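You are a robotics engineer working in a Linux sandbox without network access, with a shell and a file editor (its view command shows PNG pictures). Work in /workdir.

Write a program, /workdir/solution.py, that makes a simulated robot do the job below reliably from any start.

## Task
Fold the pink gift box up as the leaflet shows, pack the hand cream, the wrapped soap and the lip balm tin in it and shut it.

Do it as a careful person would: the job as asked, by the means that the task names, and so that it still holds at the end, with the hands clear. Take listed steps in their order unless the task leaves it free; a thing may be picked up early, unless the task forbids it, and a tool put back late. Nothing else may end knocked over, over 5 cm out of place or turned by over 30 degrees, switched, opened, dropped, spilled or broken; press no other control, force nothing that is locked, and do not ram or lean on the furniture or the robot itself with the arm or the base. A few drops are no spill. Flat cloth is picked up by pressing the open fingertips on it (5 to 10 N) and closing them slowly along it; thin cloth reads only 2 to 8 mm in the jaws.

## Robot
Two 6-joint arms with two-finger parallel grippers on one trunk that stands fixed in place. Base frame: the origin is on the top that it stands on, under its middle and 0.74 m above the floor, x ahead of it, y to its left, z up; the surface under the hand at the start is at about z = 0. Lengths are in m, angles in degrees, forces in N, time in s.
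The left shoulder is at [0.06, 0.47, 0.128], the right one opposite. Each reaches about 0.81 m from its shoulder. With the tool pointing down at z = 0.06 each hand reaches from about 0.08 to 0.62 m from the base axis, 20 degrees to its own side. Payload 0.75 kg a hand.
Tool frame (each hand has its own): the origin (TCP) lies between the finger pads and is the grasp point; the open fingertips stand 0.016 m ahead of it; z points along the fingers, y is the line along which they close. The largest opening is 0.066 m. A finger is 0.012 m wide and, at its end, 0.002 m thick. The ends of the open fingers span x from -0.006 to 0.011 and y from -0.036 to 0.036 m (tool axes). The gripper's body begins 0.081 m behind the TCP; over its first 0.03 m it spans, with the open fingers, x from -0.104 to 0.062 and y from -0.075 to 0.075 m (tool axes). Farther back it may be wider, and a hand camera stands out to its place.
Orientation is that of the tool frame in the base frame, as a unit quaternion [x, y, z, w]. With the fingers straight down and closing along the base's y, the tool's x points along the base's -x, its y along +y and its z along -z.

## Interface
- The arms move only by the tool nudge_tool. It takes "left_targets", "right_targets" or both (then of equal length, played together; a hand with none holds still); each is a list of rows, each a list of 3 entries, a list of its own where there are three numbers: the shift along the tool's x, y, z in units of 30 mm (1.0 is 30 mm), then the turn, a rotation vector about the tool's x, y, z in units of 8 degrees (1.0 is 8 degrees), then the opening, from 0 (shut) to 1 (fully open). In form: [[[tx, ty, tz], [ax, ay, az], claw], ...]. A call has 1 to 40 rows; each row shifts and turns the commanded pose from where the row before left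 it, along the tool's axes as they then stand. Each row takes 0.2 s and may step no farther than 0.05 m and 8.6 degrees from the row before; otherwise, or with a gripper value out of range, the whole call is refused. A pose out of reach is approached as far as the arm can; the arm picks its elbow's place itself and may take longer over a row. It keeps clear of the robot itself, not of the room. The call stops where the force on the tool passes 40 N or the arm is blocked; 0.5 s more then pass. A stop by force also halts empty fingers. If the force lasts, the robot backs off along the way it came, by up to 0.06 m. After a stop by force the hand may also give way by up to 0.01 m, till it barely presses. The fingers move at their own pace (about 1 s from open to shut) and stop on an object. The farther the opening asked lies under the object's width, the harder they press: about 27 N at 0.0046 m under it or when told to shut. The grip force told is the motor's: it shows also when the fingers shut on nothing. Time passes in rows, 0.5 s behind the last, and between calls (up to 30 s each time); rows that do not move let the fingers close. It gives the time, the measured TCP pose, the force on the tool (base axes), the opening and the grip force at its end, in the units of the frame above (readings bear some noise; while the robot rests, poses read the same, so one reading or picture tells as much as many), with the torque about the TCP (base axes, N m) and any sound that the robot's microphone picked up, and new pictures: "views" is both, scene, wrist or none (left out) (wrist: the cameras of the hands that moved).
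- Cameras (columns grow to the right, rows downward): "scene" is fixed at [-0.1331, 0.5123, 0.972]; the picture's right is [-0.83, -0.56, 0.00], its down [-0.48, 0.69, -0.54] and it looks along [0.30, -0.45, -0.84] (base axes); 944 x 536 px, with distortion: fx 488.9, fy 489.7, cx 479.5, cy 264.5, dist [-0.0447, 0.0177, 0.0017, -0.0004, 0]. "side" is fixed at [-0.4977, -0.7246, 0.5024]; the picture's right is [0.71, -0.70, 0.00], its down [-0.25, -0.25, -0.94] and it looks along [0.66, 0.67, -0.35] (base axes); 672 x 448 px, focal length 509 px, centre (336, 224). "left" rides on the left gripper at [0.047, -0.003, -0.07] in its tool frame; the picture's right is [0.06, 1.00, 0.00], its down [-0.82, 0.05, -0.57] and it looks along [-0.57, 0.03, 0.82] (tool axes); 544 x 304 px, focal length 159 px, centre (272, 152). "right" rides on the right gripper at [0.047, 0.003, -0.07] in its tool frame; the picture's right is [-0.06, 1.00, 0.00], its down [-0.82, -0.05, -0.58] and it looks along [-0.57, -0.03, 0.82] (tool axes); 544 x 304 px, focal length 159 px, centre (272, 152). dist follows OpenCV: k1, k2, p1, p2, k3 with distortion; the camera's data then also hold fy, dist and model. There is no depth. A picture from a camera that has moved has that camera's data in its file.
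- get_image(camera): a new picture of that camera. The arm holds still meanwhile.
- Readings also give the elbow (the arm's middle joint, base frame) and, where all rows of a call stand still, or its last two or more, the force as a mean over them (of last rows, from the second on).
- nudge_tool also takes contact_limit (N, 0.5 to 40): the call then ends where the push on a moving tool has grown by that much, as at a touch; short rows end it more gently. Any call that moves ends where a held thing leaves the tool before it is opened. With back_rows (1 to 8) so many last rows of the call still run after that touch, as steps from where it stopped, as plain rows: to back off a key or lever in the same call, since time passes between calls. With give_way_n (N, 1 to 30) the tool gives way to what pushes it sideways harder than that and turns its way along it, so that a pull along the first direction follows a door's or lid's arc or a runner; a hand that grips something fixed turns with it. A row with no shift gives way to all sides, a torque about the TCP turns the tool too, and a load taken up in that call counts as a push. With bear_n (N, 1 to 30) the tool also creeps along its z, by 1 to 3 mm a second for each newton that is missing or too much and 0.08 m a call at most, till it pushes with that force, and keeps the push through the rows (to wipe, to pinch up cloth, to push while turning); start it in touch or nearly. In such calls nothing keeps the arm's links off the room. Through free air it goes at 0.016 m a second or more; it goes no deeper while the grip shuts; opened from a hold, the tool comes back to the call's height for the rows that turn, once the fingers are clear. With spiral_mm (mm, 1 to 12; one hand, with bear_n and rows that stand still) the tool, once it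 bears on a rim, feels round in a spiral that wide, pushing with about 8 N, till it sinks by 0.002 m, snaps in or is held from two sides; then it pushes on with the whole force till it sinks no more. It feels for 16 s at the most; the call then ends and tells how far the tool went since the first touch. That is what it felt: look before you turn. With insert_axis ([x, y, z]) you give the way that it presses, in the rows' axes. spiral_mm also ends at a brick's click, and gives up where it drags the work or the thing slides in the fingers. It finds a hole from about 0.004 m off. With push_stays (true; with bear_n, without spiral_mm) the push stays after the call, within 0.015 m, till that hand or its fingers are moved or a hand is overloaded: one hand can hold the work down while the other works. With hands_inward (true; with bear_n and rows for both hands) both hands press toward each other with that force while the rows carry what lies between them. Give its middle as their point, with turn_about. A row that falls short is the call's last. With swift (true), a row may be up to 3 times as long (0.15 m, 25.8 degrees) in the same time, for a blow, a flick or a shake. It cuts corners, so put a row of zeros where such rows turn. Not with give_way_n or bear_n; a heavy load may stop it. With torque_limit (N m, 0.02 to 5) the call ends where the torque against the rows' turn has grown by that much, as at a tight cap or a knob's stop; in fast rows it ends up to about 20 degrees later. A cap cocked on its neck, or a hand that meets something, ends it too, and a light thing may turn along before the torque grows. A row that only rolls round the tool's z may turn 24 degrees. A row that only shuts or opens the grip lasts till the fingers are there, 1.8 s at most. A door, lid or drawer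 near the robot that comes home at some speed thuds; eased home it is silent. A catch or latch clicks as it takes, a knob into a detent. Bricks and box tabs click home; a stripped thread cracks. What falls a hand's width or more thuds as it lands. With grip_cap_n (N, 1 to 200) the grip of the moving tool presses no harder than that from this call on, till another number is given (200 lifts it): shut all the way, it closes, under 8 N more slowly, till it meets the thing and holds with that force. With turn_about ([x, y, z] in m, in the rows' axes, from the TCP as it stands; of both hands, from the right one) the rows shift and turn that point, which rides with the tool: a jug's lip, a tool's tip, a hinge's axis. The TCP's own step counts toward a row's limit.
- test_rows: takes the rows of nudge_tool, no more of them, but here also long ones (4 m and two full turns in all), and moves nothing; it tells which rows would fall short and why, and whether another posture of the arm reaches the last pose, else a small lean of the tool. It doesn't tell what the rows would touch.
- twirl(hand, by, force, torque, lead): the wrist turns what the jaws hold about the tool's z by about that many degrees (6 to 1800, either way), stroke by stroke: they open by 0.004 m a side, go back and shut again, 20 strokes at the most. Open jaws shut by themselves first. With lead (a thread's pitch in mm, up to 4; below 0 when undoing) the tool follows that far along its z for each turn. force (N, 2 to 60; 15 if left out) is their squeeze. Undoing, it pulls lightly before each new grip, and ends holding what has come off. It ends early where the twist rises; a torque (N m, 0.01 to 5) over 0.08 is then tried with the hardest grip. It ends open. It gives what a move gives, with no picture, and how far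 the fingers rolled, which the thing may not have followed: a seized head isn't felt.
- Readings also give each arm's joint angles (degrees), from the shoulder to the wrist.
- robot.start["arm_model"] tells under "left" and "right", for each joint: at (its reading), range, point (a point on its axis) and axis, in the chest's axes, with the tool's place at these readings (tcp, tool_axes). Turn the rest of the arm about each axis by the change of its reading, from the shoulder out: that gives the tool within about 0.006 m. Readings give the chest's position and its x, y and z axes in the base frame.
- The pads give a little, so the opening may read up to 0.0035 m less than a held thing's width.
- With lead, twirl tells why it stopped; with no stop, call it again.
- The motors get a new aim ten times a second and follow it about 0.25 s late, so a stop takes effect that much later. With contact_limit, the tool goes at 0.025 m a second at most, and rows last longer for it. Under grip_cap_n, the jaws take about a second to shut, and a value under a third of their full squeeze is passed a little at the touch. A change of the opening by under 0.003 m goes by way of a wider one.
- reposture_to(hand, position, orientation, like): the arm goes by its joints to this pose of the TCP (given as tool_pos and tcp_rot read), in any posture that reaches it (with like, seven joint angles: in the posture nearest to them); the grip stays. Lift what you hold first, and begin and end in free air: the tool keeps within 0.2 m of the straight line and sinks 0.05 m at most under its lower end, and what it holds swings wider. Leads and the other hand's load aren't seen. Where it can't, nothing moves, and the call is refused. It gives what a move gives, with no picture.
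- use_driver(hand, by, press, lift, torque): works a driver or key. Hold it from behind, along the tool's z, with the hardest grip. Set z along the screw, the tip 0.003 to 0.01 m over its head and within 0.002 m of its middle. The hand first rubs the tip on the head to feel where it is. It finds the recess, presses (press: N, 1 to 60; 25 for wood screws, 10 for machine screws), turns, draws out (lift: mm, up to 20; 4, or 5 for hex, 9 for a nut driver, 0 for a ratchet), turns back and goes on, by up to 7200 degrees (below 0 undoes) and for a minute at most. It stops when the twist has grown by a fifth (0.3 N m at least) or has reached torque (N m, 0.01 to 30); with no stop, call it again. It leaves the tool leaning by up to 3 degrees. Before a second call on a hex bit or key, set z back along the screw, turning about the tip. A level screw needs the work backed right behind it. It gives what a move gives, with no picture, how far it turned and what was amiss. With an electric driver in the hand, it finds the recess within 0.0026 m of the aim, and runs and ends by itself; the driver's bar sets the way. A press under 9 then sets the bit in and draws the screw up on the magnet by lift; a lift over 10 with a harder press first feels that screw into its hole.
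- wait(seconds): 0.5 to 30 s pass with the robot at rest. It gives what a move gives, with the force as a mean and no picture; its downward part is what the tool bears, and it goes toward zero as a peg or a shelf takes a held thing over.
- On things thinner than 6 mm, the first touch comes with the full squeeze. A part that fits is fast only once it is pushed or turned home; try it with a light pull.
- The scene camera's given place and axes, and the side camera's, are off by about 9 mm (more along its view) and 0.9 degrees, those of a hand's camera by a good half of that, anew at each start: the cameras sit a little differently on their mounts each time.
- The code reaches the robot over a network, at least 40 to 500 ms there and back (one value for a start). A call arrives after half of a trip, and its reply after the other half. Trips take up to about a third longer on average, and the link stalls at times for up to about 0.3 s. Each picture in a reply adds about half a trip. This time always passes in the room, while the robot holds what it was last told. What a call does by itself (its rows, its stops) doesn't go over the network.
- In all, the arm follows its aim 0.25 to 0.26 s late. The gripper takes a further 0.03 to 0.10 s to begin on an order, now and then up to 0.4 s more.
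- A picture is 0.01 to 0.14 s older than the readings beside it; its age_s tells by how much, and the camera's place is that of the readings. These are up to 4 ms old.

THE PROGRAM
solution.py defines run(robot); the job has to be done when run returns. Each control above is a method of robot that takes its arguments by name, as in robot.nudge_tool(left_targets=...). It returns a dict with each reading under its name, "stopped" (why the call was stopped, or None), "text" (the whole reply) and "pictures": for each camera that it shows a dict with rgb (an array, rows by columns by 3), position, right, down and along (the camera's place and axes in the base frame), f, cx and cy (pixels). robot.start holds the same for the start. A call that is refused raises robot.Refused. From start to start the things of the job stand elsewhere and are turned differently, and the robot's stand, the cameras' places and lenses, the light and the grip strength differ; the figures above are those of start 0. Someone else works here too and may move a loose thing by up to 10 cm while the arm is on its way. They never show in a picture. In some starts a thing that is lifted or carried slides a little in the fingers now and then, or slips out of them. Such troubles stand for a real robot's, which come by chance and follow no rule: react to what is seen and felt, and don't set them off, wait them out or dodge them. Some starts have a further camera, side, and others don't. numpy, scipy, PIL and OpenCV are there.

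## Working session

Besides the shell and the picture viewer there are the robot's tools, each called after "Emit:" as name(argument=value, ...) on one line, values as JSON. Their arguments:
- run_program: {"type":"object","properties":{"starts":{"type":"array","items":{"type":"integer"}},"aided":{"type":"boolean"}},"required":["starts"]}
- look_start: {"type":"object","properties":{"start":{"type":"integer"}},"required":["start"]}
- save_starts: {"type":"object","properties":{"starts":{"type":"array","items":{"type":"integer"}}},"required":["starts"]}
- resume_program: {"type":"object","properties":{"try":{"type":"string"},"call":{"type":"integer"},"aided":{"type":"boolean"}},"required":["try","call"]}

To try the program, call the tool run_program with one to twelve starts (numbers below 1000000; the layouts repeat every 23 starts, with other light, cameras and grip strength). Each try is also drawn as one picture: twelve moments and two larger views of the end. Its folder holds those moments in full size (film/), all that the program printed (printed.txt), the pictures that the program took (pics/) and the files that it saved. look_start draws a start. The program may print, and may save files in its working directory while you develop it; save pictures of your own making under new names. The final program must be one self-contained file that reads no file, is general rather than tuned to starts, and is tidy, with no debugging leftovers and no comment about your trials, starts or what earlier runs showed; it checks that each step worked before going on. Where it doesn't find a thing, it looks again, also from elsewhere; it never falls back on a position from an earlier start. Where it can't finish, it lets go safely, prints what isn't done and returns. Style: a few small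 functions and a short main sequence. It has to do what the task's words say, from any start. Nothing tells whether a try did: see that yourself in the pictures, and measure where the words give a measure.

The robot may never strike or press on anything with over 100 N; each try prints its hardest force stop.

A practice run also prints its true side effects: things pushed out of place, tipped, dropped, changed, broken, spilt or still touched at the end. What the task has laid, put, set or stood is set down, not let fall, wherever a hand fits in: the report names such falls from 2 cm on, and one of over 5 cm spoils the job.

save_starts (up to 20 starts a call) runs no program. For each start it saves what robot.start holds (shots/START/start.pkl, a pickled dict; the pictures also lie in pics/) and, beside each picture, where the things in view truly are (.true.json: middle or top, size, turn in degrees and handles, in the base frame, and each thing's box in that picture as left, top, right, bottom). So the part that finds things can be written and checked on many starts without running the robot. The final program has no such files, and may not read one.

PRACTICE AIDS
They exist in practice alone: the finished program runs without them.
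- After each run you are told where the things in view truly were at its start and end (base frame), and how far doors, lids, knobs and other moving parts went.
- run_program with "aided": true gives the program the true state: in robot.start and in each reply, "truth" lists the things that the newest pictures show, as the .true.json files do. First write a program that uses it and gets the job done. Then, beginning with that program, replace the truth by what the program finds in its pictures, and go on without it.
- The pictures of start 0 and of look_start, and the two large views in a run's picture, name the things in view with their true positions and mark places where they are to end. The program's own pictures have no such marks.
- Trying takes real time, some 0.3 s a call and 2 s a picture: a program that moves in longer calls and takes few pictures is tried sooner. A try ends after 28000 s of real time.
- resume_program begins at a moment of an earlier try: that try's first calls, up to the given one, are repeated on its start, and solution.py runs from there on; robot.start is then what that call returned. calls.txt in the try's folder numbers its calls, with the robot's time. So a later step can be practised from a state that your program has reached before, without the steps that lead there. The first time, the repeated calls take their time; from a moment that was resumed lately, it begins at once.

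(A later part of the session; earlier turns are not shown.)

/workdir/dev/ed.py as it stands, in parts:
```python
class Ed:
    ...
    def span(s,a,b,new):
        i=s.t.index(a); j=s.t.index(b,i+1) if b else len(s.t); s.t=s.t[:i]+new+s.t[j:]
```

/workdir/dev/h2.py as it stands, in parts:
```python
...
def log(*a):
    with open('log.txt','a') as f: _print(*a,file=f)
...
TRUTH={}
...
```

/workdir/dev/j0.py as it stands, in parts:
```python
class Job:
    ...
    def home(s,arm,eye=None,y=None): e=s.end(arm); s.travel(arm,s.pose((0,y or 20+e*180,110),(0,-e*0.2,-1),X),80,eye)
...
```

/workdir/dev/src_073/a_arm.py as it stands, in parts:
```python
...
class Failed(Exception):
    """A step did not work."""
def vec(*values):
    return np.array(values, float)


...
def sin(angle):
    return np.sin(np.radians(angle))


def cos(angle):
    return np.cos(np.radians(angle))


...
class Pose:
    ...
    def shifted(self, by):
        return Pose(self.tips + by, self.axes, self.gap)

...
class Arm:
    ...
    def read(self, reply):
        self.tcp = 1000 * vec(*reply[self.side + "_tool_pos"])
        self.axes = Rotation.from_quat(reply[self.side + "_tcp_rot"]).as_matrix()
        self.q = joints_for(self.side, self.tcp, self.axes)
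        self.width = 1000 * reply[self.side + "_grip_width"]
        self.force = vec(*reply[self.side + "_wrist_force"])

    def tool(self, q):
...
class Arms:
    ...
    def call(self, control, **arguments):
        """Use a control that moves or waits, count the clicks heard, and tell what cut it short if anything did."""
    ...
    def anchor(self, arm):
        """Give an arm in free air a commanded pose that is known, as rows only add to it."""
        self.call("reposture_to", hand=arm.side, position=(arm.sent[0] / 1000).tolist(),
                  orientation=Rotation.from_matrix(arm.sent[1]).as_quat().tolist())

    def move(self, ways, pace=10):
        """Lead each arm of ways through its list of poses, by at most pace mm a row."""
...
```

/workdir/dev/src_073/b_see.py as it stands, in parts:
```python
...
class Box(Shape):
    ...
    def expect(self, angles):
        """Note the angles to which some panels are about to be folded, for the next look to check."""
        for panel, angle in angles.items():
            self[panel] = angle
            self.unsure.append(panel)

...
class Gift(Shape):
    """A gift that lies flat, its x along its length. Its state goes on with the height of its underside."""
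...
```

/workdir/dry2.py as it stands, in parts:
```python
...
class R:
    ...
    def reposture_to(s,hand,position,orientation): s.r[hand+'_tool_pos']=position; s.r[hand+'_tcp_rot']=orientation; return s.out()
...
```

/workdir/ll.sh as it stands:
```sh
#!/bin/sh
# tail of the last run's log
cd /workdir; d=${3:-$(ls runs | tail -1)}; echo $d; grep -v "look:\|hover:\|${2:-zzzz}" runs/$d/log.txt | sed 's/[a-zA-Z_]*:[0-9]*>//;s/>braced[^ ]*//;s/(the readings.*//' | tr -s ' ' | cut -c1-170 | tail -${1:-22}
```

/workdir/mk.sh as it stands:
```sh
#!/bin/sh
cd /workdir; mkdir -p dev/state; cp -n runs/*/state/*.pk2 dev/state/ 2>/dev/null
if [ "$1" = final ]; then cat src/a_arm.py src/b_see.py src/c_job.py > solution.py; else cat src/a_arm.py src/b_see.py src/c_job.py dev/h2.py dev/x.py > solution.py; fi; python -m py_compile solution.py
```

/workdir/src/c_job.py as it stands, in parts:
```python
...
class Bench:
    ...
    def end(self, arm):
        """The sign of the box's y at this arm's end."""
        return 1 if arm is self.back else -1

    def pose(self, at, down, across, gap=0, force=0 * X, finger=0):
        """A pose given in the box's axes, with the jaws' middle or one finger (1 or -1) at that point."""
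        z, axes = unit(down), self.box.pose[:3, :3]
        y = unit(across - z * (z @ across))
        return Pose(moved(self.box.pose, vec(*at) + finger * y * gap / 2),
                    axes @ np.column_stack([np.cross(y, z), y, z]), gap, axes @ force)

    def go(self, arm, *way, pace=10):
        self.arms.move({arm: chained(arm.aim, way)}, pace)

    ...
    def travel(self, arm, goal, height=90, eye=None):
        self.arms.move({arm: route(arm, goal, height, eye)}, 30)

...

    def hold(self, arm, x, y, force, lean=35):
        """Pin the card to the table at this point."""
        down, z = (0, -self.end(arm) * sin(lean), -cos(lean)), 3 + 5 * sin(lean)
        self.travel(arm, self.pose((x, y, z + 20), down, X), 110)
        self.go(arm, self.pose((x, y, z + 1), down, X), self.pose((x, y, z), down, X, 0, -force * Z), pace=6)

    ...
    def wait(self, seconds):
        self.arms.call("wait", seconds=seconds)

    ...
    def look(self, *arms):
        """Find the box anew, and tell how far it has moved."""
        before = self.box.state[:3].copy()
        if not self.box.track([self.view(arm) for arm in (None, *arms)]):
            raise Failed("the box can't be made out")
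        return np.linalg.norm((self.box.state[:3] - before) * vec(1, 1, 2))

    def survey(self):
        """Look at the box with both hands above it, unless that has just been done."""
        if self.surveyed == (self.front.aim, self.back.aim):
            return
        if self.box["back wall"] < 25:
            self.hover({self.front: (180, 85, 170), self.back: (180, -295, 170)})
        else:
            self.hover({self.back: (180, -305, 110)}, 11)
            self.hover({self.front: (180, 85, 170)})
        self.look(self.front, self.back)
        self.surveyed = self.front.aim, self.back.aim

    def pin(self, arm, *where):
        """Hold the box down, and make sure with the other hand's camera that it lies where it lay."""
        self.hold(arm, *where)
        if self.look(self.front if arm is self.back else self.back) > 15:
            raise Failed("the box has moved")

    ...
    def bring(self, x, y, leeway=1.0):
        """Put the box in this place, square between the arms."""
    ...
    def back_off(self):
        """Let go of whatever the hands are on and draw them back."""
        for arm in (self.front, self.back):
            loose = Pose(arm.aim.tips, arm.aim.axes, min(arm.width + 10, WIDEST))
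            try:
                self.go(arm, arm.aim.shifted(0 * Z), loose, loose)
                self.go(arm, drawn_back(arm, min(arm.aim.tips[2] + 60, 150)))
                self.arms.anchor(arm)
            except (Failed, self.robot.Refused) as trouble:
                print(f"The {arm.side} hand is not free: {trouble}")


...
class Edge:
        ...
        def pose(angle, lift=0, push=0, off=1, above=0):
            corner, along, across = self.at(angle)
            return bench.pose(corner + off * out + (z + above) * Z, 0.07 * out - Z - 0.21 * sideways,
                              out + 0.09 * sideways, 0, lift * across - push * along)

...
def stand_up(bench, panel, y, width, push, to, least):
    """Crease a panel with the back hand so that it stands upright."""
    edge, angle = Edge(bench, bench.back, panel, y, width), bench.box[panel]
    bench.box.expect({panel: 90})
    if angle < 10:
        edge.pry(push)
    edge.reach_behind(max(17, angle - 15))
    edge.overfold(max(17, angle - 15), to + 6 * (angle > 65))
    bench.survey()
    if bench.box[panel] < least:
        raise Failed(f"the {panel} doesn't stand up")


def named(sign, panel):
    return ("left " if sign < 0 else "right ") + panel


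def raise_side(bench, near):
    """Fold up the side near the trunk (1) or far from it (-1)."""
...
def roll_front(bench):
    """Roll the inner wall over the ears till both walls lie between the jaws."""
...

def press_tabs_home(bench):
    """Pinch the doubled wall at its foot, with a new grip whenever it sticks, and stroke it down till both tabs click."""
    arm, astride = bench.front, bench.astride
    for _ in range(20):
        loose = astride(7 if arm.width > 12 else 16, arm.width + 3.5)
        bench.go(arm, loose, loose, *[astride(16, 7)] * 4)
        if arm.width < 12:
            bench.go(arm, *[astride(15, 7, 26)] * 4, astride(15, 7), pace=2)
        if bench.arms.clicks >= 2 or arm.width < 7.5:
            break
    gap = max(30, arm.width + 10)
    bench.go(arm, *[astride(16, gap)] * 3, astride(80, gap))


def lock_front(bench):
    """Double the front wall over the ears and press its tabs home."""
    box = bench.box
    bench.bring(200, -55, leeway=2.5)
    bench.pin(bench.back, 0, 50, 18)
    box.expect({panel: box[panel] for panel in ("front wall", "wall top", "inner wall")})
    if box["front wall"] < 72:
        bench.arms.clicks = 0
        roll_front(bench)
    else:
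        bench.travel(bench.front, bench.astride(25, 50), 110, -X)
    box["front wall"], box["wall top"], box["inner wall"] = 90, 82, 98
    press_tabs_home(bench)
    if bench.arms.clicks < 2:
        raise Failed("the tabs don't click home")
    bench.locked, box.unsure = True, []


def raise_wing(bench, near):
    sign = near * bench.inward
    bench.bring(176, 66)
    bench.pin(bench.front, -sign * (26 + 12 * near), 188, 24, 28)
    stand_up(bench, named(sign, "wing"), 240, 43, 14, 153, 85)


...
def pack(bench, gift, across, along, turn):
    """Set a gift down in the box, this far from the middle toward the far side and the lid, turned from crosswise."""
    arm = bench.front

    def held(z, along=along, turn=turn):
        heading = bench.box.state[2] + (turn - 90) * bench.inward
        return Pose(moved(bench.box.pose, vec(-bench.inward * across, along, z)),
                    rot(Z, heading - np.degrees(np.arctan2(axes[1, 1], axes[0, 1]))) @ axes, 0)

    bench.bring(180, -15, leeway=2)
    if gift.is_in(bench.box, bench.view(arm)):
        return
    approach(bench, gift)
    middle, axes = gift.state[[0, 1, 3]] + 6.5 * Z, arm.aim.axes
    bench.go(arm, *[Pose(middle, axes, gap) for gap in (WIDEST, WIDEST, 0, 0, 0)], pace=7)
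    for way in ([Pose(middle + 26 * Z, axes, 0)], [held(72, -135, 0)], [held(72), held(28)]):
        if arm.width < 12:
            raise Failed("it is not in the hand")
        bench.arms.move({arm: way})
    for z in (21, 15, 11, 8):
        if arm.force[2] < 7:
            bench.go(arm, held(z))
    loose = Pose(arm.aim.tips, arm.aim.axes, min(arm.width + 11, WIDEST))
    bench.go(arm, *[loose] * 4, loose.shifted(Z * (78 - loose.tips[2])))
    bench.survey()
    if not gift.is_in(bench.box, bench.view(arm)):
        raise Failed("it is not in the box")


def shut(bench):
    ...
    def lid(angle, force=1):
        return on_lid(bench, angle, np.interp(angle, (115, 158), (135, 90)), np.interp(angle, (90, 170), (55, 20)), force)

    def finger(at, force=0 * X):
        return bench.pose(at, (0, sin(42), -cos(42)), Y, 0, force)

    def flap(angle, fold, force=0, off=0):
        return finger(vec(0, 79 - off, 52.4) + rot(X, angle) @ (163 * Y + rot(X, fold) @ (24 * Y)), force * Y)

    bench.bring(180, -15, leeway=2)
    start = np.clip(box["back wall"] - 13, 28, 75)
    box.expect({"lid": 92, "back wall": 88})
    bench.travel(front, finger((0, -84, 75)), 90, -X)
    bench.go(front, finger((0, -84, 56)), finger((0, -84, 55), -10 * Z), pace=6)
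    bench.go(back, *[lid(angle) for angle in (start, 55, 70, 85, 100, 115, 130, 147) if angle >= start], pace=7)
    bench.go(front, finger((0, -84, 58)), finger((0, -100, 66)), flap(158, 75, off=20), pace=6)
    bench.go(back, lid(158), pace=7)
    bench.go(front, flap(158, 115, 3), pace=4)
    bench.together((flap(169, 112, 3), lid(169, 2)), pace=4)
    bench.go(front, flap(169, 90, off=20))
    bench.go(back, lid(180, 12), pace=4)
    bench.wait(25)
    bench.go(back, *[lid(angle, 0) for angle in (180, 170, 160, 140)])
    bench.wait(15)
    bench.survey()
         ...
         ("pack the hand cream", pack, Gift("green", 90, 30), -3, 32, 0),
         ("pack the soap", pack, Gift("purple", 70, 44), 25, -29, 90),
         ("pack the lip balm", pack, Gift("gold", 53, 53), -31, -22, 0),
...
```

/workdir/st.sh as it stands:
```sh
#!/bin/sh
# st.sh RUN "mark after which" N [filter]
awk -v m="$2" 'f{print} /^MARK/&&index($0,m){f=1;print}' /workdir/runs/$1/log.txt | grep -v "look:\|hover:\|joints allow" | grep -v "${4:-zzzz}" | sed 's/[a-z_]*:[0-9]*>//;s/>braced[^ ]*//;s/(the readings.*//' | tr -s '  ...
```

```bash
cd /workdir && cat > dev/x.py <<'EOF'
LAST=0
STATE='350.8_0.2009.pk2'
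def EXTRA(b):
    arm,A=b.front,b.astride
    def G(): log('grip',b.robot.last[arm.side+'_finger_force'],[round(TRUTH[k]['now'],1) for k in ('front wall','wall top','inner wall')])
    def cap(n): b.arms.call('nudge_tool',**{arm.side+'_targets':[[[0,0,0],[0,0,0],7/66]]*3},grip_cap_n=n); G()
    G()
    for n in (12,9,6):
        cap(n)
        b.go(arm,*[A(15,7,28)]*4,pace=2); G()
        b.go(arm,A(15,7),pace=2); G()
        if b.arms.clicks>=2: break
    cap(200)
    b.go(arm,*[A(16,30)]*3,A(80,30)); G()
    b.robot.reposture_to(hand=arm.side, position=(arm.sent[0] / 1000).tolist(),orientation=Rotation.from_matrix(arm.sent[1]).as_quat().tolist(),like=b.robot.last[arm.side+'_joint angles'])
    b.go(arm,A(80,30))
    for d in (0.004,0.004,0.0004,0.0004,0.0004,0.0004): b.arms.call('nudge_tool',**{arm.side+'_targets':[[[0,0,-d],[0,0,0],30/66]]*40})
EOF
./mk.sh
```

```text
(no output)
```

Emit:
resume_program(try="073_start49", call=129, aided=true)

```text
start 49: the program ran to its end; ended at 428 s after 19 calls; force stops 0; side effects: gift is still touched; picture: runs/076_start49/film.png
truly, at the start (base frame, m): pink gift box middle [0.22, -0.022, 0.002], turned 173.0 degrees; hand cream middle [0.258, 0.283, 0.019], turned -84.0 degrees; pink gift box inside top [0.22, -0.023, 0.003], turned 173.0 degrees; wrapped soap middle [0.185, 0.276, 0.019], turned -84.0 degrees; lip balm tin middle [0.11, 0.268, 0.019], turned -84.0 degrees; pink gift box left side middle [0.326, -0.035, 0.002], turned to -0.0 degrees (shut 90.0, open 0.0); pink gift box left front ear middle [0.34, 0.077, 0.002], turned to -0.0 degrees (shut 90.0, open 0.0); pink gift box front wall middle [0.234, 0.09, 0.002], turned to -0.0 degrees (shut 90.0, open 0.0); pink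 gift box wall top middle [0.237, 0.118, 0.002], turned to -0.0 degrees (shut 90.0, open 0.0); pink gift box inner wall middle [0.241, 0.147, 0.002], turned to -0.0 degrees (shut 90.0, open 0.0); gift box leaflet middle [0.521, 0.051, 0.133], turned -76.0 degrees; pink gift box left back ear middle [0.312, -0.146, 0.002], turned to 0.0 degrees (shut 90.0, open 0.0); pink gift box back wall middle [0.206, -0.133, 0.002], turned to -0.0 degrees (shut 90.0, open 0.0); pink gift box right side middle [0.113, -0.008, 0.002], turned to -0.0 degrees (shut 90.0, open 0.0); pink gift box right front ear middle [0.128, 0.103, 0.002], turned to -0.0 degrees (shut 90.0, open 0.0); pink gift box right back ear middle [0.1, -0.119, 0.002], turned to 0.0 degrees (shut 90.0, open 0.0)
truly, at the end (base frame, m): pink gift box middle [0.204, -0.054, 0.001], turned -179.0 degrees; hand cream middle [0.258, 0.283, 0.019], turned -84.0 degrees; pink gift box inside top [0.204, -0.056, 0.003], turned -179.0 degrees; wrapped soap middle [0.185, 0.276, 0.019], turned -84.0 degrees; lip balm tin middle [0.11, 0.268, 0.019], turned -84.0 degrees; pink gift box left back ear middle [0.258, -0.136, 0.027], turned to 90.4 degrees (shut 90.0, open 0.0); pink gift box back wall middle [0.205, -0.166, 0.002], turned to 0.2 degrees (shut 90.0, open 0.0); pink gift box wall top middle [0.203, 0.029, 0.054], turned to 74.5 degrees (shut 90.0, open 0.0); pink gift box right back ear middle [0.152, -0.138, 0.027], turned to 90.5 degrees (shut 90.0, open 0.0); pink gift box inner wall middle [0.203, 0.026, 0.029], turned to 104.4 degrees (shut 90.0, open 0.0); pink gift box front wall middle [0.203, 0.033, 0.027], turned to 89.7 degrees (shut 90.0, open 0.0); pink gift box left side middle [0.286, -0.053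, 0.027], turned to 88.9 degrees (shut 90.0, open 0.0); pink gift box right front ear middle [0.151, 0.029, 0.027], turned to 89.6 degrees (shut 90.0, open 0.0); pink gift box right side middle [0.122, -0.055, 0.027], turned to 89.6 degrees (shut 90.0, open 0.0); pink gift box lid middle [0.207, -0.273, 0.002], turned to -0.2 degrees (shut 90.0, open 0.0); pink gift box left lid wing middle [0.303, -0.275, 0.002], turned to 0.2 degrees (shut 90.0, open 0.0)
truly, parts that move: pink gift box left side turns from 90 (shut) to 0 (open) degrees: -0 at the start, -0 to 89.1 on the way, 88.9 at the end; pink gift box left front ear turns from 90 (shut) to 0 (open) degrees: -0 at the start, -0 to -0 on the way, -0 at the end; pink gift box front wall turns from 90 (shut) to 0 (open) degrees: -0 at the start, -0 to 90 on the way, 89.7 at the end; pink gift box wall top turns from 90 (shut) to 0 (open) degrees: -0 at the start, -0 to 75.9 on the way, 74.5 at the end; pink gift box inner wall turns from 90 (shut) to 0 (open) degrees: -0 at the start, -0 to 110.2 on the way, 104.4 at the end; pink gift box left back ear turns from 90 (shut) to 0 (open) degrees: 0 at the start, 0 to 90.5 on the way, 90.4 at the end; pink gift box back wall turns from 90 (shut) to 0 (open) degrees: -0 at the start, -0 to 0.9 on the way, 0.2 at the end; pink gift box right side turns from 90 (shut) to 0 (open) degrees: -0 at the start, -0 to 89.6 on the way, 89.6 at the end
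```

```bash
cd /workdir && ./ll.sh 36
```

```text
076_start49
grip 20.9 [90.0, 70.0, 110.1]
 . 130 cap:1325 F[ 0 -85 16] e[ 2. 2.6 -1.7] w8.5 f[-1 2 -6] 
grip 20.8 [90.0, 69.9, 110.2]
 . 131 EXTRA:1329 F[ 0 -85 15] e[ 2.4 2.7 -2.8] w8.5 f[-4 14 19] IW=108 WT=72
grip 21.2 [89.9, 72.0, 108.2]
 . 132 EXTRA:1330 F[ 0 -85 15] e[ 2.9 2.5 -0.6] w8.5 f[-1 -1 0] 
grip 21.4 [89.9, 72.1, 108.0]
 . 133 cap:1325 F[ 0 -85 15] e[ 2.9 2.6 -0.2] w8.5 f[ 0 -1 -1] 
grip 21.0 [89.9, 71.9, 108.2]
 . 134 EXTRA:1329 F[ 0 -85 15] e[ 3. 2.4 -3.1] w8.5 f[-3 12 20] IW=106 WT=74
grip 21.5 [89.8, 74.2, 106.0]
 . 135 EXTRA:1330 F[ 0 -85 15] e[ 3. 2.4 -1.9] w8.5 f[ 0 0 -6] 
grip 20.5 [89.8, 74.7, 105.6]
 . 136 cap:1325 F[ 0 -85 15] e[ 3. 2.5 -1.5] w8.5 f[ 0 -2 -6] 
grip 21.0 [89.8, 74.5, 105.8]
 . 137 EXTRA:1329 F[ 0 -85 15] e[ 3.3 2.6 -3.4] w8.5 f[-4 15 20] IW=104 WT=76
grip 21.4 [89.8, 75.9, 104.4]
 . 138 EXTRA:1330 F[ 0 -85 15] e[ 3.3 2.4 -0.6] w8.5 f[-1 1 -6] 
grip 21.1 [89.8, 75.7, 104.6]
 . 139 cap:1325 F[ 0 -85 15] e[ 3.2 2.4 -0.3] w8.5 f[ 0 -1 -6] 
grip 21.0 [89.8, 75.5, 104.8]
 . 140 EXTRA:1333 F[ 0 -85 80] e[ 4.4 0. -0.4] w30.2 f[-1 -1 -1] WT=74
grip 0.2 [89.7, 74.5, 104.4]
 . 141 EXTRA:1334 
 . 142 EXTRA:1335 F[ 0 -85 80] e[2.5 1. 3.8] w30.2 f[ 0 -1 -1] 
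 . 143 EXTRA:1336 F[ 0 -85 80] e[2. 0.9 8.1] w30.2 f[ 1 0 -2] 
 . 144 EXTRA:1336 F[ 0 -85 80] e[ 1.6 1.1 12.7] w30.2 f[ 1 -1 -2] 
 . 145 EXTRA:1336 F[ 0 -85 80] e[ 1. 2.3 15.3] w30.2 f[-1 0 -2] 
 . 146 EXTRA:1336 F[ 0 -85 80] e[ 0.8 2.5 16.9] w30.2 f[ 1 0 -1] 
 . 147 EXTRA:1336 F[ 0 -85 80] e[ 0.6 2.6 17.9] w30.2 f[-1 1 -1] 
 . 148 EXTRA:1336 F[ 0 -85 80] e[ 0.6 2.8 18.8] w30.2 f[-1 1 -1] 
```

```bash
cd /workdir && grep -n "press_tabs_home:102\|!!" runs/073_start49/log.txt | sed 's/.*press_tabs_home//' | cut -c1-120 | head -8; cat > dev/x.py <<'EOF'
LAST=0
STATE='350.8_0.2009.pk2'
def EXTRA(b):
    arm,A=b.front,b.astride
    def G(): log('grip',b.robot.last[arm.side+'_finger_force'],[round(TRUTH[k]['now'],1) for k in ('front wall','wall top','inner wall')])
    def cap(n,g=0): b.arms.call('nudge_tool',**{arm.side+'_targets':[[[0,0,0],[0,0,0],g/66]]*3},grip_cap_n=n); G()
    G()
    for n in (10,7,13):
        b.go(arm,*[A(18,12.5)]*2); G()
        cap(n); arm.aim.gap=0
        b.go(arm,*[A(15,0,28)]*4,pace=2); G()
        if b.arms.clicks>=2: break
        b.go(arm,A(15,0),pace=2); G()
    cap(200)
    b.go(arm,*[A(16,30)]*3,A(80,30)); G()
EOF
./mk.sh
```

```text
:1021   F[  0 -85  80] e[-1.4 -2.8  2.3] w29.9 f[ 0  0 -2] 
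189:!! Trying to lock the front wall: the tabs don't click home
:1021   F[  0 -85  80] e[ 2.  -3.3  1.7] w30.3 f[ 1  0 -2] 
248:!! Trying to lock the front wall: the tabs don't click home
:1021   F[  0 -85  80] e[-6.5 -6.   2.4] w30.2 f[ 1  0 -2] FW=52 IW=65 LFE=88 RFE=88 WT=44
315:!! Trying to lock the front wall: the tabs don't click home
:1021   F[  0 -85  80] e[-1.   1.6  1.4] w46.1 f[ 0  0 -3] FW=52 IW=67 WT=22 box[198, -38, 1, -178, 0]
356:!! Trying to lock the front wall: the tabs don't click home
```

Emit:
resume_program(try="073_start49", call=129, aided=true)

```text
start 49: the program ran to its end; ended at 379 s after 14 calls; force stops 0; side effects: gift is still touched; picture: runs/077_start49/film.png
truly, at the start (base frame, m): pink gift box middle [0.22, -0.022, 0.002], turned 173.0 degrees; hand cream middle [0.258, 0.283, 0.019], turned -84.0 degrees; pink gift box inside top [0.22, -0.023, 0.003], turned 173.0 degrees; wrapped soap middle [0.185, 0.276, 0.019], turned -84.0 degrees; lip balm tin middle [0.11, 0.268, 0.019], turned -84.0 degrees; pink gift box left side middle [0.326, -0.035, 0.002], turned to -0.0 degrees (shut 90.0, open 0.0); pink gift box left front ear middle [0.34, 0.077, 0.002], turned to -0.0 degrees (shut 90.0, open 0.0); pink gift box front wall middle [0.234, 0.09, 0.002], turned to -0.0 degrees (shut 90.0, open 0.0); pink gift box wall top middle [0.237, 0.118, 0.002], turned to -0.0 degrees (shut 90.0, open 0.0); pink gift box inner wall middle [0.241, 0.147, 0.002], turned to -0.0 degrees (shut 90.0, open 0.0); gift box leaflet middle [0.521, 0.051, 0.133], turned -76.0 degrees; pink gift box left back ear middle [0.312, -0.146, 0.002], turned to 0.0 degrees (shut 90.0, open 0.0); pink gift box back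 wall middle [0.206, -0.133, 0.002], turned to -0.0 degrees (shut 90.0, open 0.0); pink gift box right side middle [0.113, -0.008, 0.002], turned to -0.0 degrees (shut 90.0, open 0.0); pink gift box right front ear middle [0.128, 0.103, 0.002], turned to -0.0 degrees (shut 90.0, open 0.0); pink gift box right back ear middle [0.1, -0.119, 0.002], turned to 0.0 degrees (shut 90.0, open 0.0)
truly, at the end (base frame, m): pink gift box middle [0.204, -0.054, 0.001], turned -180.0 degrees; hand cream middle [0.258, 0.283, 0.019], turned -84.0 degrees; pink gift box inside top [0.204, -0.056, 0.003], turned -180.0 degrees; wrapped soap middle [0.185, 0.276, 0.019], turned -84.0 degrees; lip balm tin middle [0.11, 0.268, 0.019], turned -84.0 degrees; pink gift box wall top middle [0.204, 0.03, 0.054], turned to 73.9 degrees (shut 90.0, open 0.0); pink gift box left back ear middle [0.258, -0.137, 0.027], turned to 90.4 degrees (shut 90.0, open 0.0); pink gift box back wall middle [0.205, -0.166, 0.002], turned to 0.3 degrees (shut 90.0, open 0.0); pink gift box right back ear middle [0.152, -0.137, 0.027], turned to 90.5 degrees (shut 90.0, open 0.0); pink gift box inner wall middle [0.204, 0.026, 0.029], turned to 105.0 degrees (shut 90.0, open 0.0); pink gift box front wall middle [0.204, 0.033, 0.027], turned to 89.7 degrees (shut 90.0, open 0.0); pink gift box right front ear middle [0.151, 0.029, 0.027], turned to 89.6 degrees (shut 90.0, open 0.0); pink gift box left side middle [0.286, -0.053, 0.027], turned to 89.0 degrees (shut 90.0, open 0.0); pink gift box right side middle [0.123, -0.054, 0.027], turned to 89.6 degrees (shut 90.0, open 0.0); pink gift box lid middle [0.206, -0.273, 0.002], turned to -0.3 degrees (shut 90.0, open 0.0); pink gift box left lid wing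 middle [0.303, -0.276, 0.002], turned to 0.2 degrees (shut 90.0, open 0.0)
truly, parts that move: pink gift box left side turns from 90 (shut) to 0 (open) degrees: -0 at the start, -0 to 89.1 on the way, 89 at the end; pink gift box left front ear turns from 90 (shut) to 0 (open) degrees: -0 at the start, -0 to -0 on the way, -0 at the end; pink gift box front wall turns from 90 (shut) to 0 (open) degrees: -0 at the start, -0 to 90 on the way, 89.7 at the end; pink gift box wall top turns from 90 (shut) to 0 (open) degrees: -0 at the start, -0 to 75.5 on the way, 73.9 at the end; pink gift box inner wall turns from 90 (shut) to 0 (open) degrees: -0 at the start, -0 to 110.5 on the way, 105 at the end; pink gift box left back ear turns from 90 (shut) to 0 (open) degrees: 0 at the start, 0 to 90.5 on the way, 90.4 at the end; pink gift box back wall turns from 90 (shut) to 0 (open) degrees: -0 at the start, -0 to 1.6 on the way, 0.3 at the end; pink gift box right side turns from 90 (shut) to 0 (open) degrees: -0 at the start, -0 to 89.6 on the way, 89.6 at the end
```

```bash
cd /workdir && ./ll.sh 36
```

```text
077_start49
grip 20.9 [90.0, 70.0, 110.1]
 . 130 EXTRA:1328 F[ 0 -85 18] e[2.2 3.3 1.2] w12.5 f[ 0 0 -1] 
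grip 0.1 [89.8, 69.5, 109.1]
 . 131 cap:1325 F[ 0 -85 18] e[2.3 2.5 2. ] w8.5 f[ 0 -1 0] 
grip 14.3 [90.0, 69.6, 110.5]
 . 132 EXTRA:1330 F[ 0 -85 15] e[ 2.8 2.7 -0.2] w8.5 f[-3 12 17] IW=108 WT=72
grip 14.6 [89.9, 72.3, 107.9]
 . 133 EXTRA:1332 F[ 0 -85 15] e[2.8 2.7 1.3] w8.5 f[ 0 1 -1] 
grip 14.9 [89.9, 72.6, 107.6]
 . 134 EXTRA:1328 F[ 0 -85 18] e[ 3.2 1.7 -0.3] w12.7 f[-1 0 -3] 
grip 0.8 [89.8, 72.1, 106.7]
 . 135 cap:1325 F[ 0 -85 18] e[3.9 2.8 1.6] w8.4 f[-1 1 -1] 
grip 15.9 [89.9, 71.9, 108.2]
 . 136 EXTRA:1330 F[ 0 -85 15] e[ 4.1 3. -1.4] w8.5 f[-3 14 18] IW=106 WT=74
grip 15.9 [89.8, 74.3, 105.9]
 . 137 EXTRA:1332 F[ 0 -85 15] e[3.8 2.7 1.7] w8.5 f[ 2 0 -2] 
grip 15.9 [89.8, 74.4, 105.9]
 . 138 EXTRA:1328 F[ 0 -85 18] e[4. 2. 0.] w12.5 f[ 0 0 -2] 
grip 0.0 [89.7, 73.5, 105.4]
 . 139 cap:1325 F[ 0 -85 18] e[4.2 2.7 0.8] w8.7 f[0 2 0] 
grip 14.7 [89.8, 73.5, 106.7]
 . 140 EXTRA:1330 F[ 0 -85 15] e[ 4.4 2.9 -2.5] w8.8 f[-4 14 17] 
grip 14.7 [89.8, 75.5, 104.8]
 . 141 EXTRA:1332 F[ 0 -85 15] e[4.5 2.9 2. ] w8.8 f[ 1 -2 0] BW=2 box[204, -54, 4, -180, 1]
grip 14.7 [89.8, 75.2, 105.1]
 . 142 cap:1325 F[ 0 -85 15] e[4.3 3. 2.2] w8.8 f[ 1 -2 -1] 
grip 14.7 [89.8, 75.0, 105.2]
 . 143 EXTRA:1334 F[ 0 -85 80] e[ 3.1 -0.2 0.6] w29.7 f[ 0 1 -2] box[204, -54, 1, -180, 0]
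grip 0.1 [89.7, 73.9, 105.0]
```

```bash
cd /workdir && grep -l "box has moved" runs/*/log.txt | tr '\n' ' '; echo; grep -H "approach:11[0-9]*[ >].*\(cream\|soap\|tin\|board\|box\)\[" runs/06[5-9]*/log.txt runs/073*/log.txt | sed 's/log.txt//;s/F\[.*f\[[^]]*\]//' | tr -s ' ' | cut -c1-170; cat > /tmp/e.py <<'EOF'
from dev.ed import Ed
with Ed('src/a_arm.py') as e:
    e.sub('''        self.force = vec(*reply[self.side + "_wrist_force"])
''','''        self.force, self.posture = vec(*reply[self.side + "_wrist_force"]), reply[self.side + "_joint angles"]
''')
    e.sub('''as_quat().tolist())

    def move''','''as_quat().tolist(), like=list(arm.posture))

    def move''')
    e.sub('''a commanded pose that is known, as rows only add to it."""''','''a commanded pose that is known, as rows only add to it and their errors add up."""''')
with Ed('src/c_job.py') as e:
    e.span('    def hold(self','        self.travel(arm, self.pose((x, y, z + 20)','''    def hold(self, arm, x, y, force, lean=35, height=3):
        """Press on the card at this point."""
        down, z = (0, -self.end(arm) * sin(lean), -cos(lean)), height + 5 * sin(lean)
''')
    e.sub('''        self.look(self.front, self.back)
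        self.surveyed''','''        for arm in (self.front, self.back):
            self.arms.anchor(arm)
        self.look(self.front, self.back)
        self.surveyed''')
    e.span('def press_tabs_home','def raise_wing','''def pinch_front(bench):
    """Pinch the doubled wall at its foot, with a new grip whenever it sticks, and stroke its tabs into their slots."""
    arm, astride = bench.front, bench.astride
    for _ in range(10):
        bench.go(arm, *[astride(7, arm.width + 3.5)] * 2)
        bench.go(arm, *[astride(16, 7)] * 4)
        if arm.width < 10:
            bench.go(arm, *[astride(15, 7, 26)] * 12, astride(15, 7), pace=2)
            break
    gap = max(30, arm.width + 10)
    bench.go(arm, *[astride(16, gap)] * 3, astride(80, gap))


def lock_front(bench):
    """Double the front wall over the ears and press its tabs home."""
    box, arm = bench.box, bench.front
    bench.bring(200, -55, leeway=2.5)
    bench.pin(bench.back, 0, 50, 18)
    box.expect({panel: box[panel] for panel in ("front wall", "wall top", "inner wall")})
    if box["front wall"] < 72:
        bench.arms.clicks = 0
        roll_front(bench)
        box["front wall"], box["wall top"], box["inner wall"] = 90, 82, 98
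        pinch_front(bench)
    if bench.arms.clicks < 2:
        bench.hold(arm, 0, -85, 30, 0, 55)
        bench.wait(5)
        bench.go(arm, arm.aim.shifted(30 * Z))
    if bench.arms.clicks < 2:
        raise Failed("the tabs don't click home")
    bench.locked, box.unsure = True, []


''')
    e.span('''    bench.bring(180, -15, leeway=2)
    start =''','''    bench.go(back, lid(158), pace=7)''','''    bench.survey()
    if box["lid"] < 70:
        bench.bring(180, -15, leeway=2)
    start = np.clip(box["back wall"] - 13, 28, 75)
    box.expect({"lid": 92, "back wall": 88})
    bench.travel(front, finger((0, -82, 75)), 90, -X)
    bench.go(front, finger((0, -82, 56)), finger((0, -82, 55), -10 * Z), pace=6)
    bench.go(back, *[lid(angle) for angle in (start, 55, 70, 85, 100, 115, 130, 145) if angle >= start], pace=7)
    bench.go(front, finger((0, -82, 58)), finger((0, -100, 66)), flap(158, 75, off=20), pace=6)
''')
    e.sub('Gift("purple", 70, 44), 25, -29, 90)','Gift("purple", 70, 44), 25, -26, 90)')
EOF
PYTHONPATH=. python /tmp/e.py; cat > dev/x.py <<'EOF'
LAST=0
STATE='350.8_0.2009.pk2'
def EXTRA(b):
    arm,A=b.front,b.astride
    b.go(arm,*[A(16,30)]*3,A(80,30)); b.arms.anchor(arm)
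    b.hold(arm, 0, -85, 30, 0, 55); b.wait(5); b.go(arm, arm.aim.shifted(30 * Z))
EOF
./mk.sh
```

```text
runs/068_start15/: . 247 pack:1140>approach:1124 soap[179, 289, 19, -71, 0]
runs/069_start30/: . 264 pack:1142>approach:1124 soap[164, 278, 19, -90, 0]
runs/069_start30/: . 265 pack:1142>approach:1121 left soap[217, 263, 19, -80, 0]
runs/069_start30/: . 266 pack:1142>approach:1124 soap[232, 259, 19, -80, 0]
runs/073_start62/: . 272 pack:1148>approach:1130 tin[107, 302, 19, -104, 0]
runs/073_start62/: . 273 pack:1148>approach:1127 left tin[126, 301, 19, -104, 0]
runs/073_start62/: . 274 pack:1148>approach:1130 tin[182, 297, 19, -104, 0]
runs/073_start65/: . 233 pack:1148>approach:1130 cream[215, 319, 19, -84, 0]
```

Emit:
resume_program(try="073_start49", call=129, aided=true)

```text
start 49: the program ran to its end; ended at 372 s after 6 calls; force stops 0; side effects: gift is still touched; picture: runs/078_start49/film.png
truly, at the start (base frame, m): pink gift box middle [0.22, -0.022, 0.002], turned 173.0 degrees; hand cream middle [0.258, 0.283, 0.019], turned -84.0 degrees; pink gift box inside top [0.22, -0.023, 0.003], turned 173.0 degrees; wrapped soap middle [0.185, 0.276, 0.019], turned -84.0 degrees; lip balm tin middle [0.11, 0.268, 0.019], turned -84.0 degrees; pink gift box left side middle [0.326, -0.035, 0.002], turned to -0.0 degrees (shut 90.0, open 0.0); pink gift box left front ear middle [0.34, 0.077, 0.002], turned to -0.0 degrees (shut 90.0, open 0.0); pink gift box front wall middle [0.234, 0.09, 0.002], turned to -0.0 degrees (shut 90.0, open 0.0); pink gift box wall top middle [0.237, 0.118, 0.002], turned to -0.0 degrees (shut 90.0, open 0.0); pink gift box inner wall middle [0.241, 0.147, 0.002], turned to -0.0 degrees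 (shut 90.0, open 0.0); gift box leaflet middle [0.521, 0.051, 0.133], turned -76.0 degrees; pink gift box left back ear middle [0.312, -0.146, 0.002], turned to 0.0 degrees (shut 90.0, open 0.0); pink gift box back wall middle [0.206, -0.133, 0.002], turned to -0.0 degrees (shut 90.0, open 0.0); pink gift box right side middle [0.113, -0.008, 0.002], turned to -0.0 degrees (shut 90.0, open 0.0); pink gift box right front ear middle [0.128, 0.103, 0.002], turned to -0.0 degrees (shut 90.0, open 0.0); pink gift box right back ear middle [0.1, -0.119, 0.002], turned to 0.0 degrees (shut 90.0, open 0.0)
truly, at the end (base frame, m): pink gift box middle [0.205, -0.054, 0.001], turned -180.0 degrees; hand cream middle [0.258, 0.283, 0.019], turned -84.0 degrees; pink gift box inside top [0.205, -0.056, 0.003], turned -180.0 degrees; wrapped soap middle [0.185, 0.276, 0.019], turned -84.0 degrees; lip balm tin middle [0.11, 0.268, 0.019], turned -84.0 degrees; pink gift box inner wall middle [0.204, 0.046, 0.058], turned to 60.2 degrees (shut 90.0, open 0.0); pink gift box left back ear middle [0.259, -0.137, 0.028], turned to 90.5 degrees (shut 90.0, open 0.0); pink gift box back wall middle [0.205, -0.166, 0.002], turned to 0.2 degrees (shut 90.0, open 0.0); pink gift box right back ear middle [0.152, -0.137, 0.027], turned to 90.5 degrees (shut 90.0, open 0.0); pink gift box wall top middle [0.204, 0.068, 0.042], turned to 43.2 degrees (shut 90.0, open 0.0); pink gift box front wall middle [0.204, 0.05, 0.02], turned to 46.3 degrees (shut 90.0, open 0.0); pink gift box right front ear middle [0.152, 0.03, 0.027], turned to 87.6 degrees (shut 90.0, open 0.0); pink gift box left side middle [0.287, -0.054, 0.027], turned to 88.5 degrees (shut 90.0, open 0.0); pink gift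 box right side middle [0.123, -0.054, 0.027], turned to 90.7 degrees (shut 90.0, open 0.0); pink gift box lid middle [0.206, -0.273, 0.002], turned to -0.2 degrees (shut 90.0, open 0.0); pink gift box left lid wing middle [0.302, -0.276, 0.002], turned to 0.2 degrees (shut 90.0, open 0.0)
truly, parts that move: pink gift box left side turns from 90 (shut) to 0 (open) degrees: -0 at the start, -0 to 90.6 on the way, 88.5 at the end; pink gift box left front ear turns from 90 (shut) to 0 (open) degrees: -0 at the start, -0 to -0 on the way, -0 at the end; pink gift box front wall turns from 90 (shut) to 0 (open) degrees: -0 at the start, -0 to 90 on the way, 46.3 at the end; pink gift box wall top turns from 90 (shut) to 0 (open) degrees: -0 at the start, -0 to 70 on the way, 43.2 at the end; pink gift box inner wall turns from 90 (shut) to 0 (open) degrees: -0 at the start, -0 to 110.1 on the way, 60.2 at the end; pink gift box left back ear turns from 90 (shut) to 0 (open) degrees: 0 at the start, 0 to 90.5 on the way, 90.5 at the end; pink gift box back wall turns from 90 (shut) to 0 (open) degrees: -0 at the start, -0 to 0.6 on the way, 0.2 at the end; pink gift box right side turns from 90 (shut) to 0 (open) degrees: -0 at the start, -0 to 90.7 on the way, 90.7 at the end
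```

```bash
cd /workdir && ./ll.sh 36
```

```text
078_start49
 . 130 EXTRA:1329 F[ 0 -85 80] e[ 3.8 0.5 -1.8] w30.5 f[ 1 -1 -2] FW=50 IW=60 WT=43
 . 131 anchor:221 
 . 132 hold:728>travel:714 F[ 0 -85 75] e[-0.1 -0.1 0.3] w0.1 f[-1 0 2] 
 . 133 hold:729 F[ 0 -85 55] e[ 0.5 -0.3 -0.2] w0.1 f[-2 5 29] FW=46 IW=73 WT=50
 . 134 EXTRA:1330 FW=45 LS=91 RFE=88
 . 135 EXTRA:1330 F[ 0 -85 85] e[ 0.7 -0.1 0.4] w0.1 f[-1 0 -2] IW=60 LS=88 WT=43
```

```bash
cd /workdir && cat > dev/x.py <<'EOF'
LAST=0
STATE='350.8_0.2009.pk2'
def EXTRA(b):
    arm,A=b.front,b.astride
    def G(): log('grip',b.robot.last[arm.side+'_finger_force'],[round(TRUTH[k]['now'],1) for k in ('front wall','wall top','inner wall')])
    b.go(arm,*[A(15,7,30)]*2,pace=2); G()
    for i in range(4):
        b.wait(3); G()
    b.go(arm,A(15,7),pace=2); G()
    b.go(arm,*[A(16,30)]*3,A(80,30)); b.arms.anchor(arm)
    b.hold(arm, 0, -85, 30, 0, 55); G(); b.wait(5); G(); b.go(arm, arm.aim.shifted(30 * Z)); G()
EOF
./mk.sh
```

```text
(no output)
```

Emit:
resume_program(try="073_start49", call=129, aided=true)

```text
start 49: the program ran to its end; ended at 391 s after 12 calls; force stops 0; side effects: gift is still touched; picture: runs/079_start49/film.png
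truly, at the start (base frame, m): pink gift box middle [0.22, -0.022, 0.002], turned 173.0 degrees; hand cream middle [0.258, 0.283, 0.019], turned -84.0 degrees; pink gift box inside top [0.22, -0.023, 0.003], turned 173.0 degrees; wrapped soap middle [0.185, 0.276, 0.019], turned -84.0 degrees; lip balm tin middle [0.11, 0.268, 0.019], turned -84.0 degrees; pink gift box left side middle [0.326, -0.035, 0.002], turned to -0.0 degrees (shut 90.0, open 0.0); pink gift box left front ear middle [0.34, 0.077, 0.002], turned to -0.0 degrees (shut 90.0, open 0.0); pink gift box front wall middle [0.234, 0.09, 0.002], turned to -0.0 degrees (shut 90.0, open 0.0); pink gift box wall top middle [0.237, 0.118, 0.002], turned to -0.0 degrees (shut 90.0, open 0.0); pink gift box inner wall middle [0.241, 0.147, 0.002], turned to -0.0 degrees (shut 90.0, open 0.0); gift box leaflet middle [0.521, 0.051, 0.133], turned -76.0 degrees; pink gift box left back ear middle [0.312, -0.146, 0.002], turned to 0.0 degrees (shut 90.0, open 0.0); pink gift box back wall middle [0.206, -0.133, 0.002], turned to -0.0 degrees (shut 90.0, open 0.0); pink gift box right side middle [0.113, -0.008, 0.002], turned to -0.0 degrees (shut 90.0, open 0.0); pink gift box right front ear middle [0.128, 0.103, 0.002], turned to -0.0 degrees (shut 90.0, open 0.0); pink gift box right back ear middle [0.1, -0.119, 0.002], turned to 0.0 degrees (shut 90.0, open 0.0)
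truly, at the end (base frame, m): pink gift box middle [0.204, -0.053, 0.001], turned -179.0 degrees; hand cream middle [0.258, 0.283, 0.019], turned -84.0 degrees; pink gift box inside top [0.204, -0.055, 0.003], turned -179.0 degrees; wrapped soap middle [0.185, 0.276, 0.019], turned -84.0 degrees; lip balm tin middle [0.11, 0.268, 0.019], turned -84.0 degrees; pink gift box wall top middle [0.203, 0.03, 0.053], turned to 88.8 degrees (shut 90.0, open 0.0); pink gift box left back ear middle [0.258, -0.136, 0.027], turned to 90.4 degrees (shut 90.0, open 0.0); pink gift box back wall middle [0.205, -0.165, 0.002], turned to 0.2 degrees (shut 90.0, open 0.0); pink gift box right back ear middle [0.151, -0.137, 0.027], turned to 90.5 degrees (shut 90.0, open 0.0); pink gift box inner wall middle [0.203, 0.027, 0.028], turned to 90.4 degrees (shut 90.0, open 0.0); pink gift box front wall middle [0.203, 0.034, 0.027], turned to 89.4 degrees (shut 90.0, open 0.0); pink gift box right front ear middle [0.151, 0.03, 0.027], turned to 89.6 degrees (shut 90.0, open 0.0); pink gift box left side middle [0.286, -0.052, 0.027], turned to 89.1 degrees (shut 90.0, open 0.0); pink gift box right side middle [0.122, -0.054, 0.027], turned to 89.6 degrees (shut 90.0, open 0.0); pink gift box lid middle [0.206, -0.272, 0.002], turned to -0.2 degrees (shut 90.0, open 0.0); pink gift box left lid wing middle [0.303, -0.275, 0.002], turned to 0.2 degrees (shut 90.0, open 0.0)
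truly, parts that move: pink gift box left side turns from 90 (shut) to 0 (open) degrees: -0 at the start, -0 to 89.1 on the way, 89.1 at the end; pink gift box left front ear turns from 90 (shut) to 0 (open) degrees: -0 at the start, -0 to -0 on the way, -0 at the end; pink gift box front wall turns from 90 (shut) to 0 (open) degrees: -0 at the start, -0 to 90 on the way, 89.4 at the end; pink gift box wall top turns from 90 (shut) to 0 (open) degrees: -0 at the start, -0 to 88.9 on the way, 88.8 at the end; pink gift box inner wall turns from 90 (shut) to 0 (open) degrees: -0 at the start, -0 to 110.1 on the way, 90.4 at the end; pink gift box left back ear turns from 90 (shut) to 0 (open) degrees: 0 at the start, 0 to 90.5 on the way, 90.4 at the end; pink gift box back wall turns from 90 (shut) to 0 (open) degrees: -0 at the start, -0 to 1 on the way, 0.2 at the end; pink gift box right side turns from 90 (shut) to 0 (open) degrees: -0 at the start, -0 to 89.6 on the way, 89.6 at the end
```

```bash
cd /workdir && ./ll.sh 36
```

```text
079_start49
 . 130 EXTRA:1330 F[ 0 -85 15] e[ 2.2 2.7 -2.9] w8.5 f[-4 16 18] IW=108 WT=72
grip 21.5 [89.9, 72.1, 108.1]
 . 131 EXTRA:1332 IW=105 WT=76
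grip 21.6 [89.8, 75.7, 104.6]
 . 132 EXTRA:1332 IW=103 WT=78
grip 21.7 [89.7, 77.8, 102.6]
 . 133 EXTRA:1332 IW=101 WT=80
grip 21.2 [89.6, 79.6, 100.8]
 . 134 EXTRA:1332 
 > 134 heard: click, click
grip 20.8 [89.6, 80.2, 100.3]
 . 135 EXTRA:1333 F[ 0 -85 15] e[ 3.2 1.8 -1.1] w8.5 f[ 0 0 -1] 
grip 21.5 [89.6, 80.1, 100.3]
 . 136 EXTRA:1334 F[ 0 -85 80] e[ 3.4 0.8 -0.5] w30.0 f[ 0 -1 -2] 
 . 137 anchor:221 
 . 138 hold:728>travel:714 F[ 0 -85 75] e[0.7 1. 3.1] w0.1 f[-1 1 1] 
 . 139 hold:729 F[ 0 -85 55] e[1.5 1.2 0.4] w0.1 f[-3 12 26] IW=92 WT=87
grip 25.9 [89.3, 87.2, 92.0]
 . 140 EXTRA:1335 IW=90 WT=89
grip 25.8 [89.3, 88.9, 90.3]
 . 141 EXTRA:1335 F[ 0 -85 85] e[ 1. -0.2 0.1] w0.1 f[ 0 0 -2] 
grip 25.4 [89.4, 88.8, 90.4]
```

```bash
cd /workdir && : > dev/x.py; cat > /tmp/e.py <<'EOF'
from dev.ed import Ed
with Ed('src/c_job.py') as e:
    e.span('def pinch_front','def lock_front','''def pinch_front(bench):
    """Pinch the doubled wall at its foot, with a new grip whenever it sticks, and bear down till both tabs click."""
    arm, astride = bench.front, bench.astride
    for _ in range(16):
        if arm.width > 10:
            bench.go(arm, *[astride(7, arm.width + 3.5)] * 2)
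            bench.go(arm, *[astride(16, 7)] * 4)
        elif bench.arms.clicks < 2:
            bench.go(arm, *[astride(15, 7, 26)] * 15, pace=2)
    gap = max(30, arm.width + 10)
    bench.go(arm, astride(15, 7, 8), *[astride(16, gap)] * 3, astride(80, gap))


''')
    e.sub('''    if bench.arms.clicks < 2:
        bench.hold(arm, 0, -85, 30, 0, 55)
        bench.wait(5)
        bench.go(arm, arm.aim.shifted(30 * Z))
''','''    bench.hold(bench.front, 0, -84, 28, 0, 55)
    bench.wait(6)
''')
    e.sub('''    box, arm = bench.box, bench.front
    bench.bring(200, -55, leeway=2.5)''','''    box = bench.box
    bench.bring(200, -55, leeway=2.5)''')
    e.sub('240, 43, 14, 153, 85)','240, 43, 14, 151, 85)')
EOF
PYTHONPATH=. python /tmp/e.py; grep -n "def over" -A62 src/c_job.py | sed -n '/def over(arm/,$p' | head -5; W=150 ./st.sh 073_start62 "pack the soap" 26 "anchor"; W=150 ./st.sh 069_start30 "pack the hand" 20 "anchor"
```

```text
478:def over(arm, gift):
479-    """The pose of the open hand over a gift, leaning along it and away from the shoulder as far as the arm needs."""
480-    outward = np.degrees(np.arctan2(*(gift.state[:2] - SHOULDER[arm.side][:2])[::-1]))
481-    heading = gift.state[2] + 180 * (cos(gift.state[2] - outward) < 0)
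482-    poses = [Pose((*gift.state[:2], 70), rot(Z, heading) @ rot(Y, 180 + lean), WIDEST) for lean in (18, 22, 26, 30, 35)]
MARK pack the soap call 268 t 689.3 real 1117
 . 269 pack:1146 left 
 . 271 approach:1127 left 
 find gold True [105. 303. 90. 9.] err [6. 1.1]
 . 272 approach:1130 F[ 73 -308 70] e[0.8 1.5 1.4] w64.5 f[ 0 2 -1] tin[107, 302, 19, -104, 0]
 . 273 approach:1127 left tin[126, 301, 19, -104, 0]
 find gold True [122. 300. 90. 9.] err [-3.9 -1. ]
 . 274 approach:1130 F[ 56 -305 70] e[ 0.3 0.7 -0.4] w64.5 f[-1 2 0] tin[182, 297, 19, -104, 0]
 . 275 approach:1127 left 
 find gold True [191. 294. 90. 9.] err [ 8.7 -2.8]
 . 276 approach:1130 F[ -13 -298 70] e[ 1. -1.4 -0.9] w64.5 f[ 2 -2 -1] 
 . 277 approach:1127 left 
 find gold True [189. 295. 90. 9.] err [ 7.5 -1.7]
 . 278 approach:1130 F[ -12 -299 70] e[-0.6 -0.7 0.3] w64.5 f[-1 2 0] 
 . 279 pack:1150 F[ -12 -299 16] e[ 0.5 -0.3 -2.6] w51.3 f[-1 1 12] 
 . 280 pack:1154 F[ -12 -299 42] e[ 0.3 0.6 -2.3] w51.3 f[-1 0 -2] tin[183, 296, 45, -104, 0]
 . 281 pack:1154 F[ 31 -135 72] e[-0.4 0.1 -2.4] w51.3 f[ 0 -2 -1] tin[146, 133, 74, -13, 0]
 . 282 pack:1154 F[ 31 -22 28] e[-0.3 -0.8 -2.7] w51.3 f[0 0 0] tin[147, 21, 30, -13, 0]
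 . 283 pack:1157 F[ 31 -22 21] e[-0.4 -0.6 -2.6] w51.3 f[0 0 0] tin[147, 20, 23, -13, 0]
 . 284 pack:1157 F[ 31 -22 15] e[-0.2 -1.1 -2.3] w51.3 f[-1 1 1] tin[147, 21, 17, -13, 0]
 . 285 pack:1157 F[ 31 -22 11] e[ 0. -1.1 -2.7] w51.3 f[-1 -1 3] tin[147, 21, 13, -13, 1]
 . 286 pack:1157 F[ 31 -22 8] e[ 0.2 -0. 0.1] w51.3 f[-1 -1 9] 
 . 287 pack:1159 F[ 31 -22 78] e[-0.2 0.9 -0.6] w62.2 f[-1 -1 -2] cream[178, -38, 13, 2, 0] tin[147, 19, 13, -12, 0]
 look 292 2 err [ 4.9 -3.5 0.1] RS 95/90
 . 293 pack:1161 left 
MARK pack the lip balm call 293 t 725.3 real 1166
MARK pack the hand cream call 260 t 737.2 real 1151
 . 261 pack:1140 left 
 . 263 approach:1121 left 
 find purple True [163. 279. 91. 9.] err [ 2.5 -0.4]
 . 264 approach:1124 F[ 15 -286 70] e[0.6 2.1 1.7] w65.8 f[-1 3 2] soap[164, 278, 19, -90, 0]
 . 265 approach:1121 left soap[217, 263, 19, -80, 0]
 find purple True [219. 262. 100. 9.] err [ 1.6 -1. ]
 . 266 approach:1124 F[ -40 -270 70] e[ 1.1 1.1 -0. ] w65.8 f[ 2 -1 -1] soap[232, 259, 19, -80, 0]
 . 267 approach:1121 left 
 find purple True [233. 259. 100. 9.] err [1.3 0. ]
 . 268 approach:1124 F[ -55 -267 70] e[ 2.1 1.4 -0.4] w65.8 f[ 2 -3 0] 
 . 269 approach:1121 left 
 find purple True [234. 259. 100. 9.] err [1.6 0.3]
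 . 270 approach:1124 F[ -55 -267 70] e[ 1.1 2.3 -0.4] w65.8 f[ 2 -3 -1] 
 . 271 pack:1144 F[ -55 -267 16] e[ 1.4 0.6 -0.3] w43.3 f[0 0 7] 
 . 272 pack:1148 F[ -55 -267 42] e[ 0.8 1.3 -0.7] w43.3 f[ 1 0 -3] soap[231, 258, 44, -80, 0]
 . 273 pack:1148 F[ -25 -135 72] e[ 0.7 0.9 -0.8] w43.3 f[ 0 -3 0] soap[202, 126, 74, 0, 1]
 . 274 pack:1148 F[-25 -29 28] e[ 0.9 0.5 -0.4] w43.3 f[-1 0 1] soap[201, 22, 30, 90, 1]
 . 275 pack:1151 F[-25 -29 21] e[ 2.7 1.2 -0.8] w43.3 f[0 1 0] soap[199, 21, 23, 90, 1]
 . 276 pack:1151 F[-25 -29 15] e[ 2.4 1.6 -1.1] w43.3 f[0 1 1] soap[200, 21, 16, 90, 1]
```

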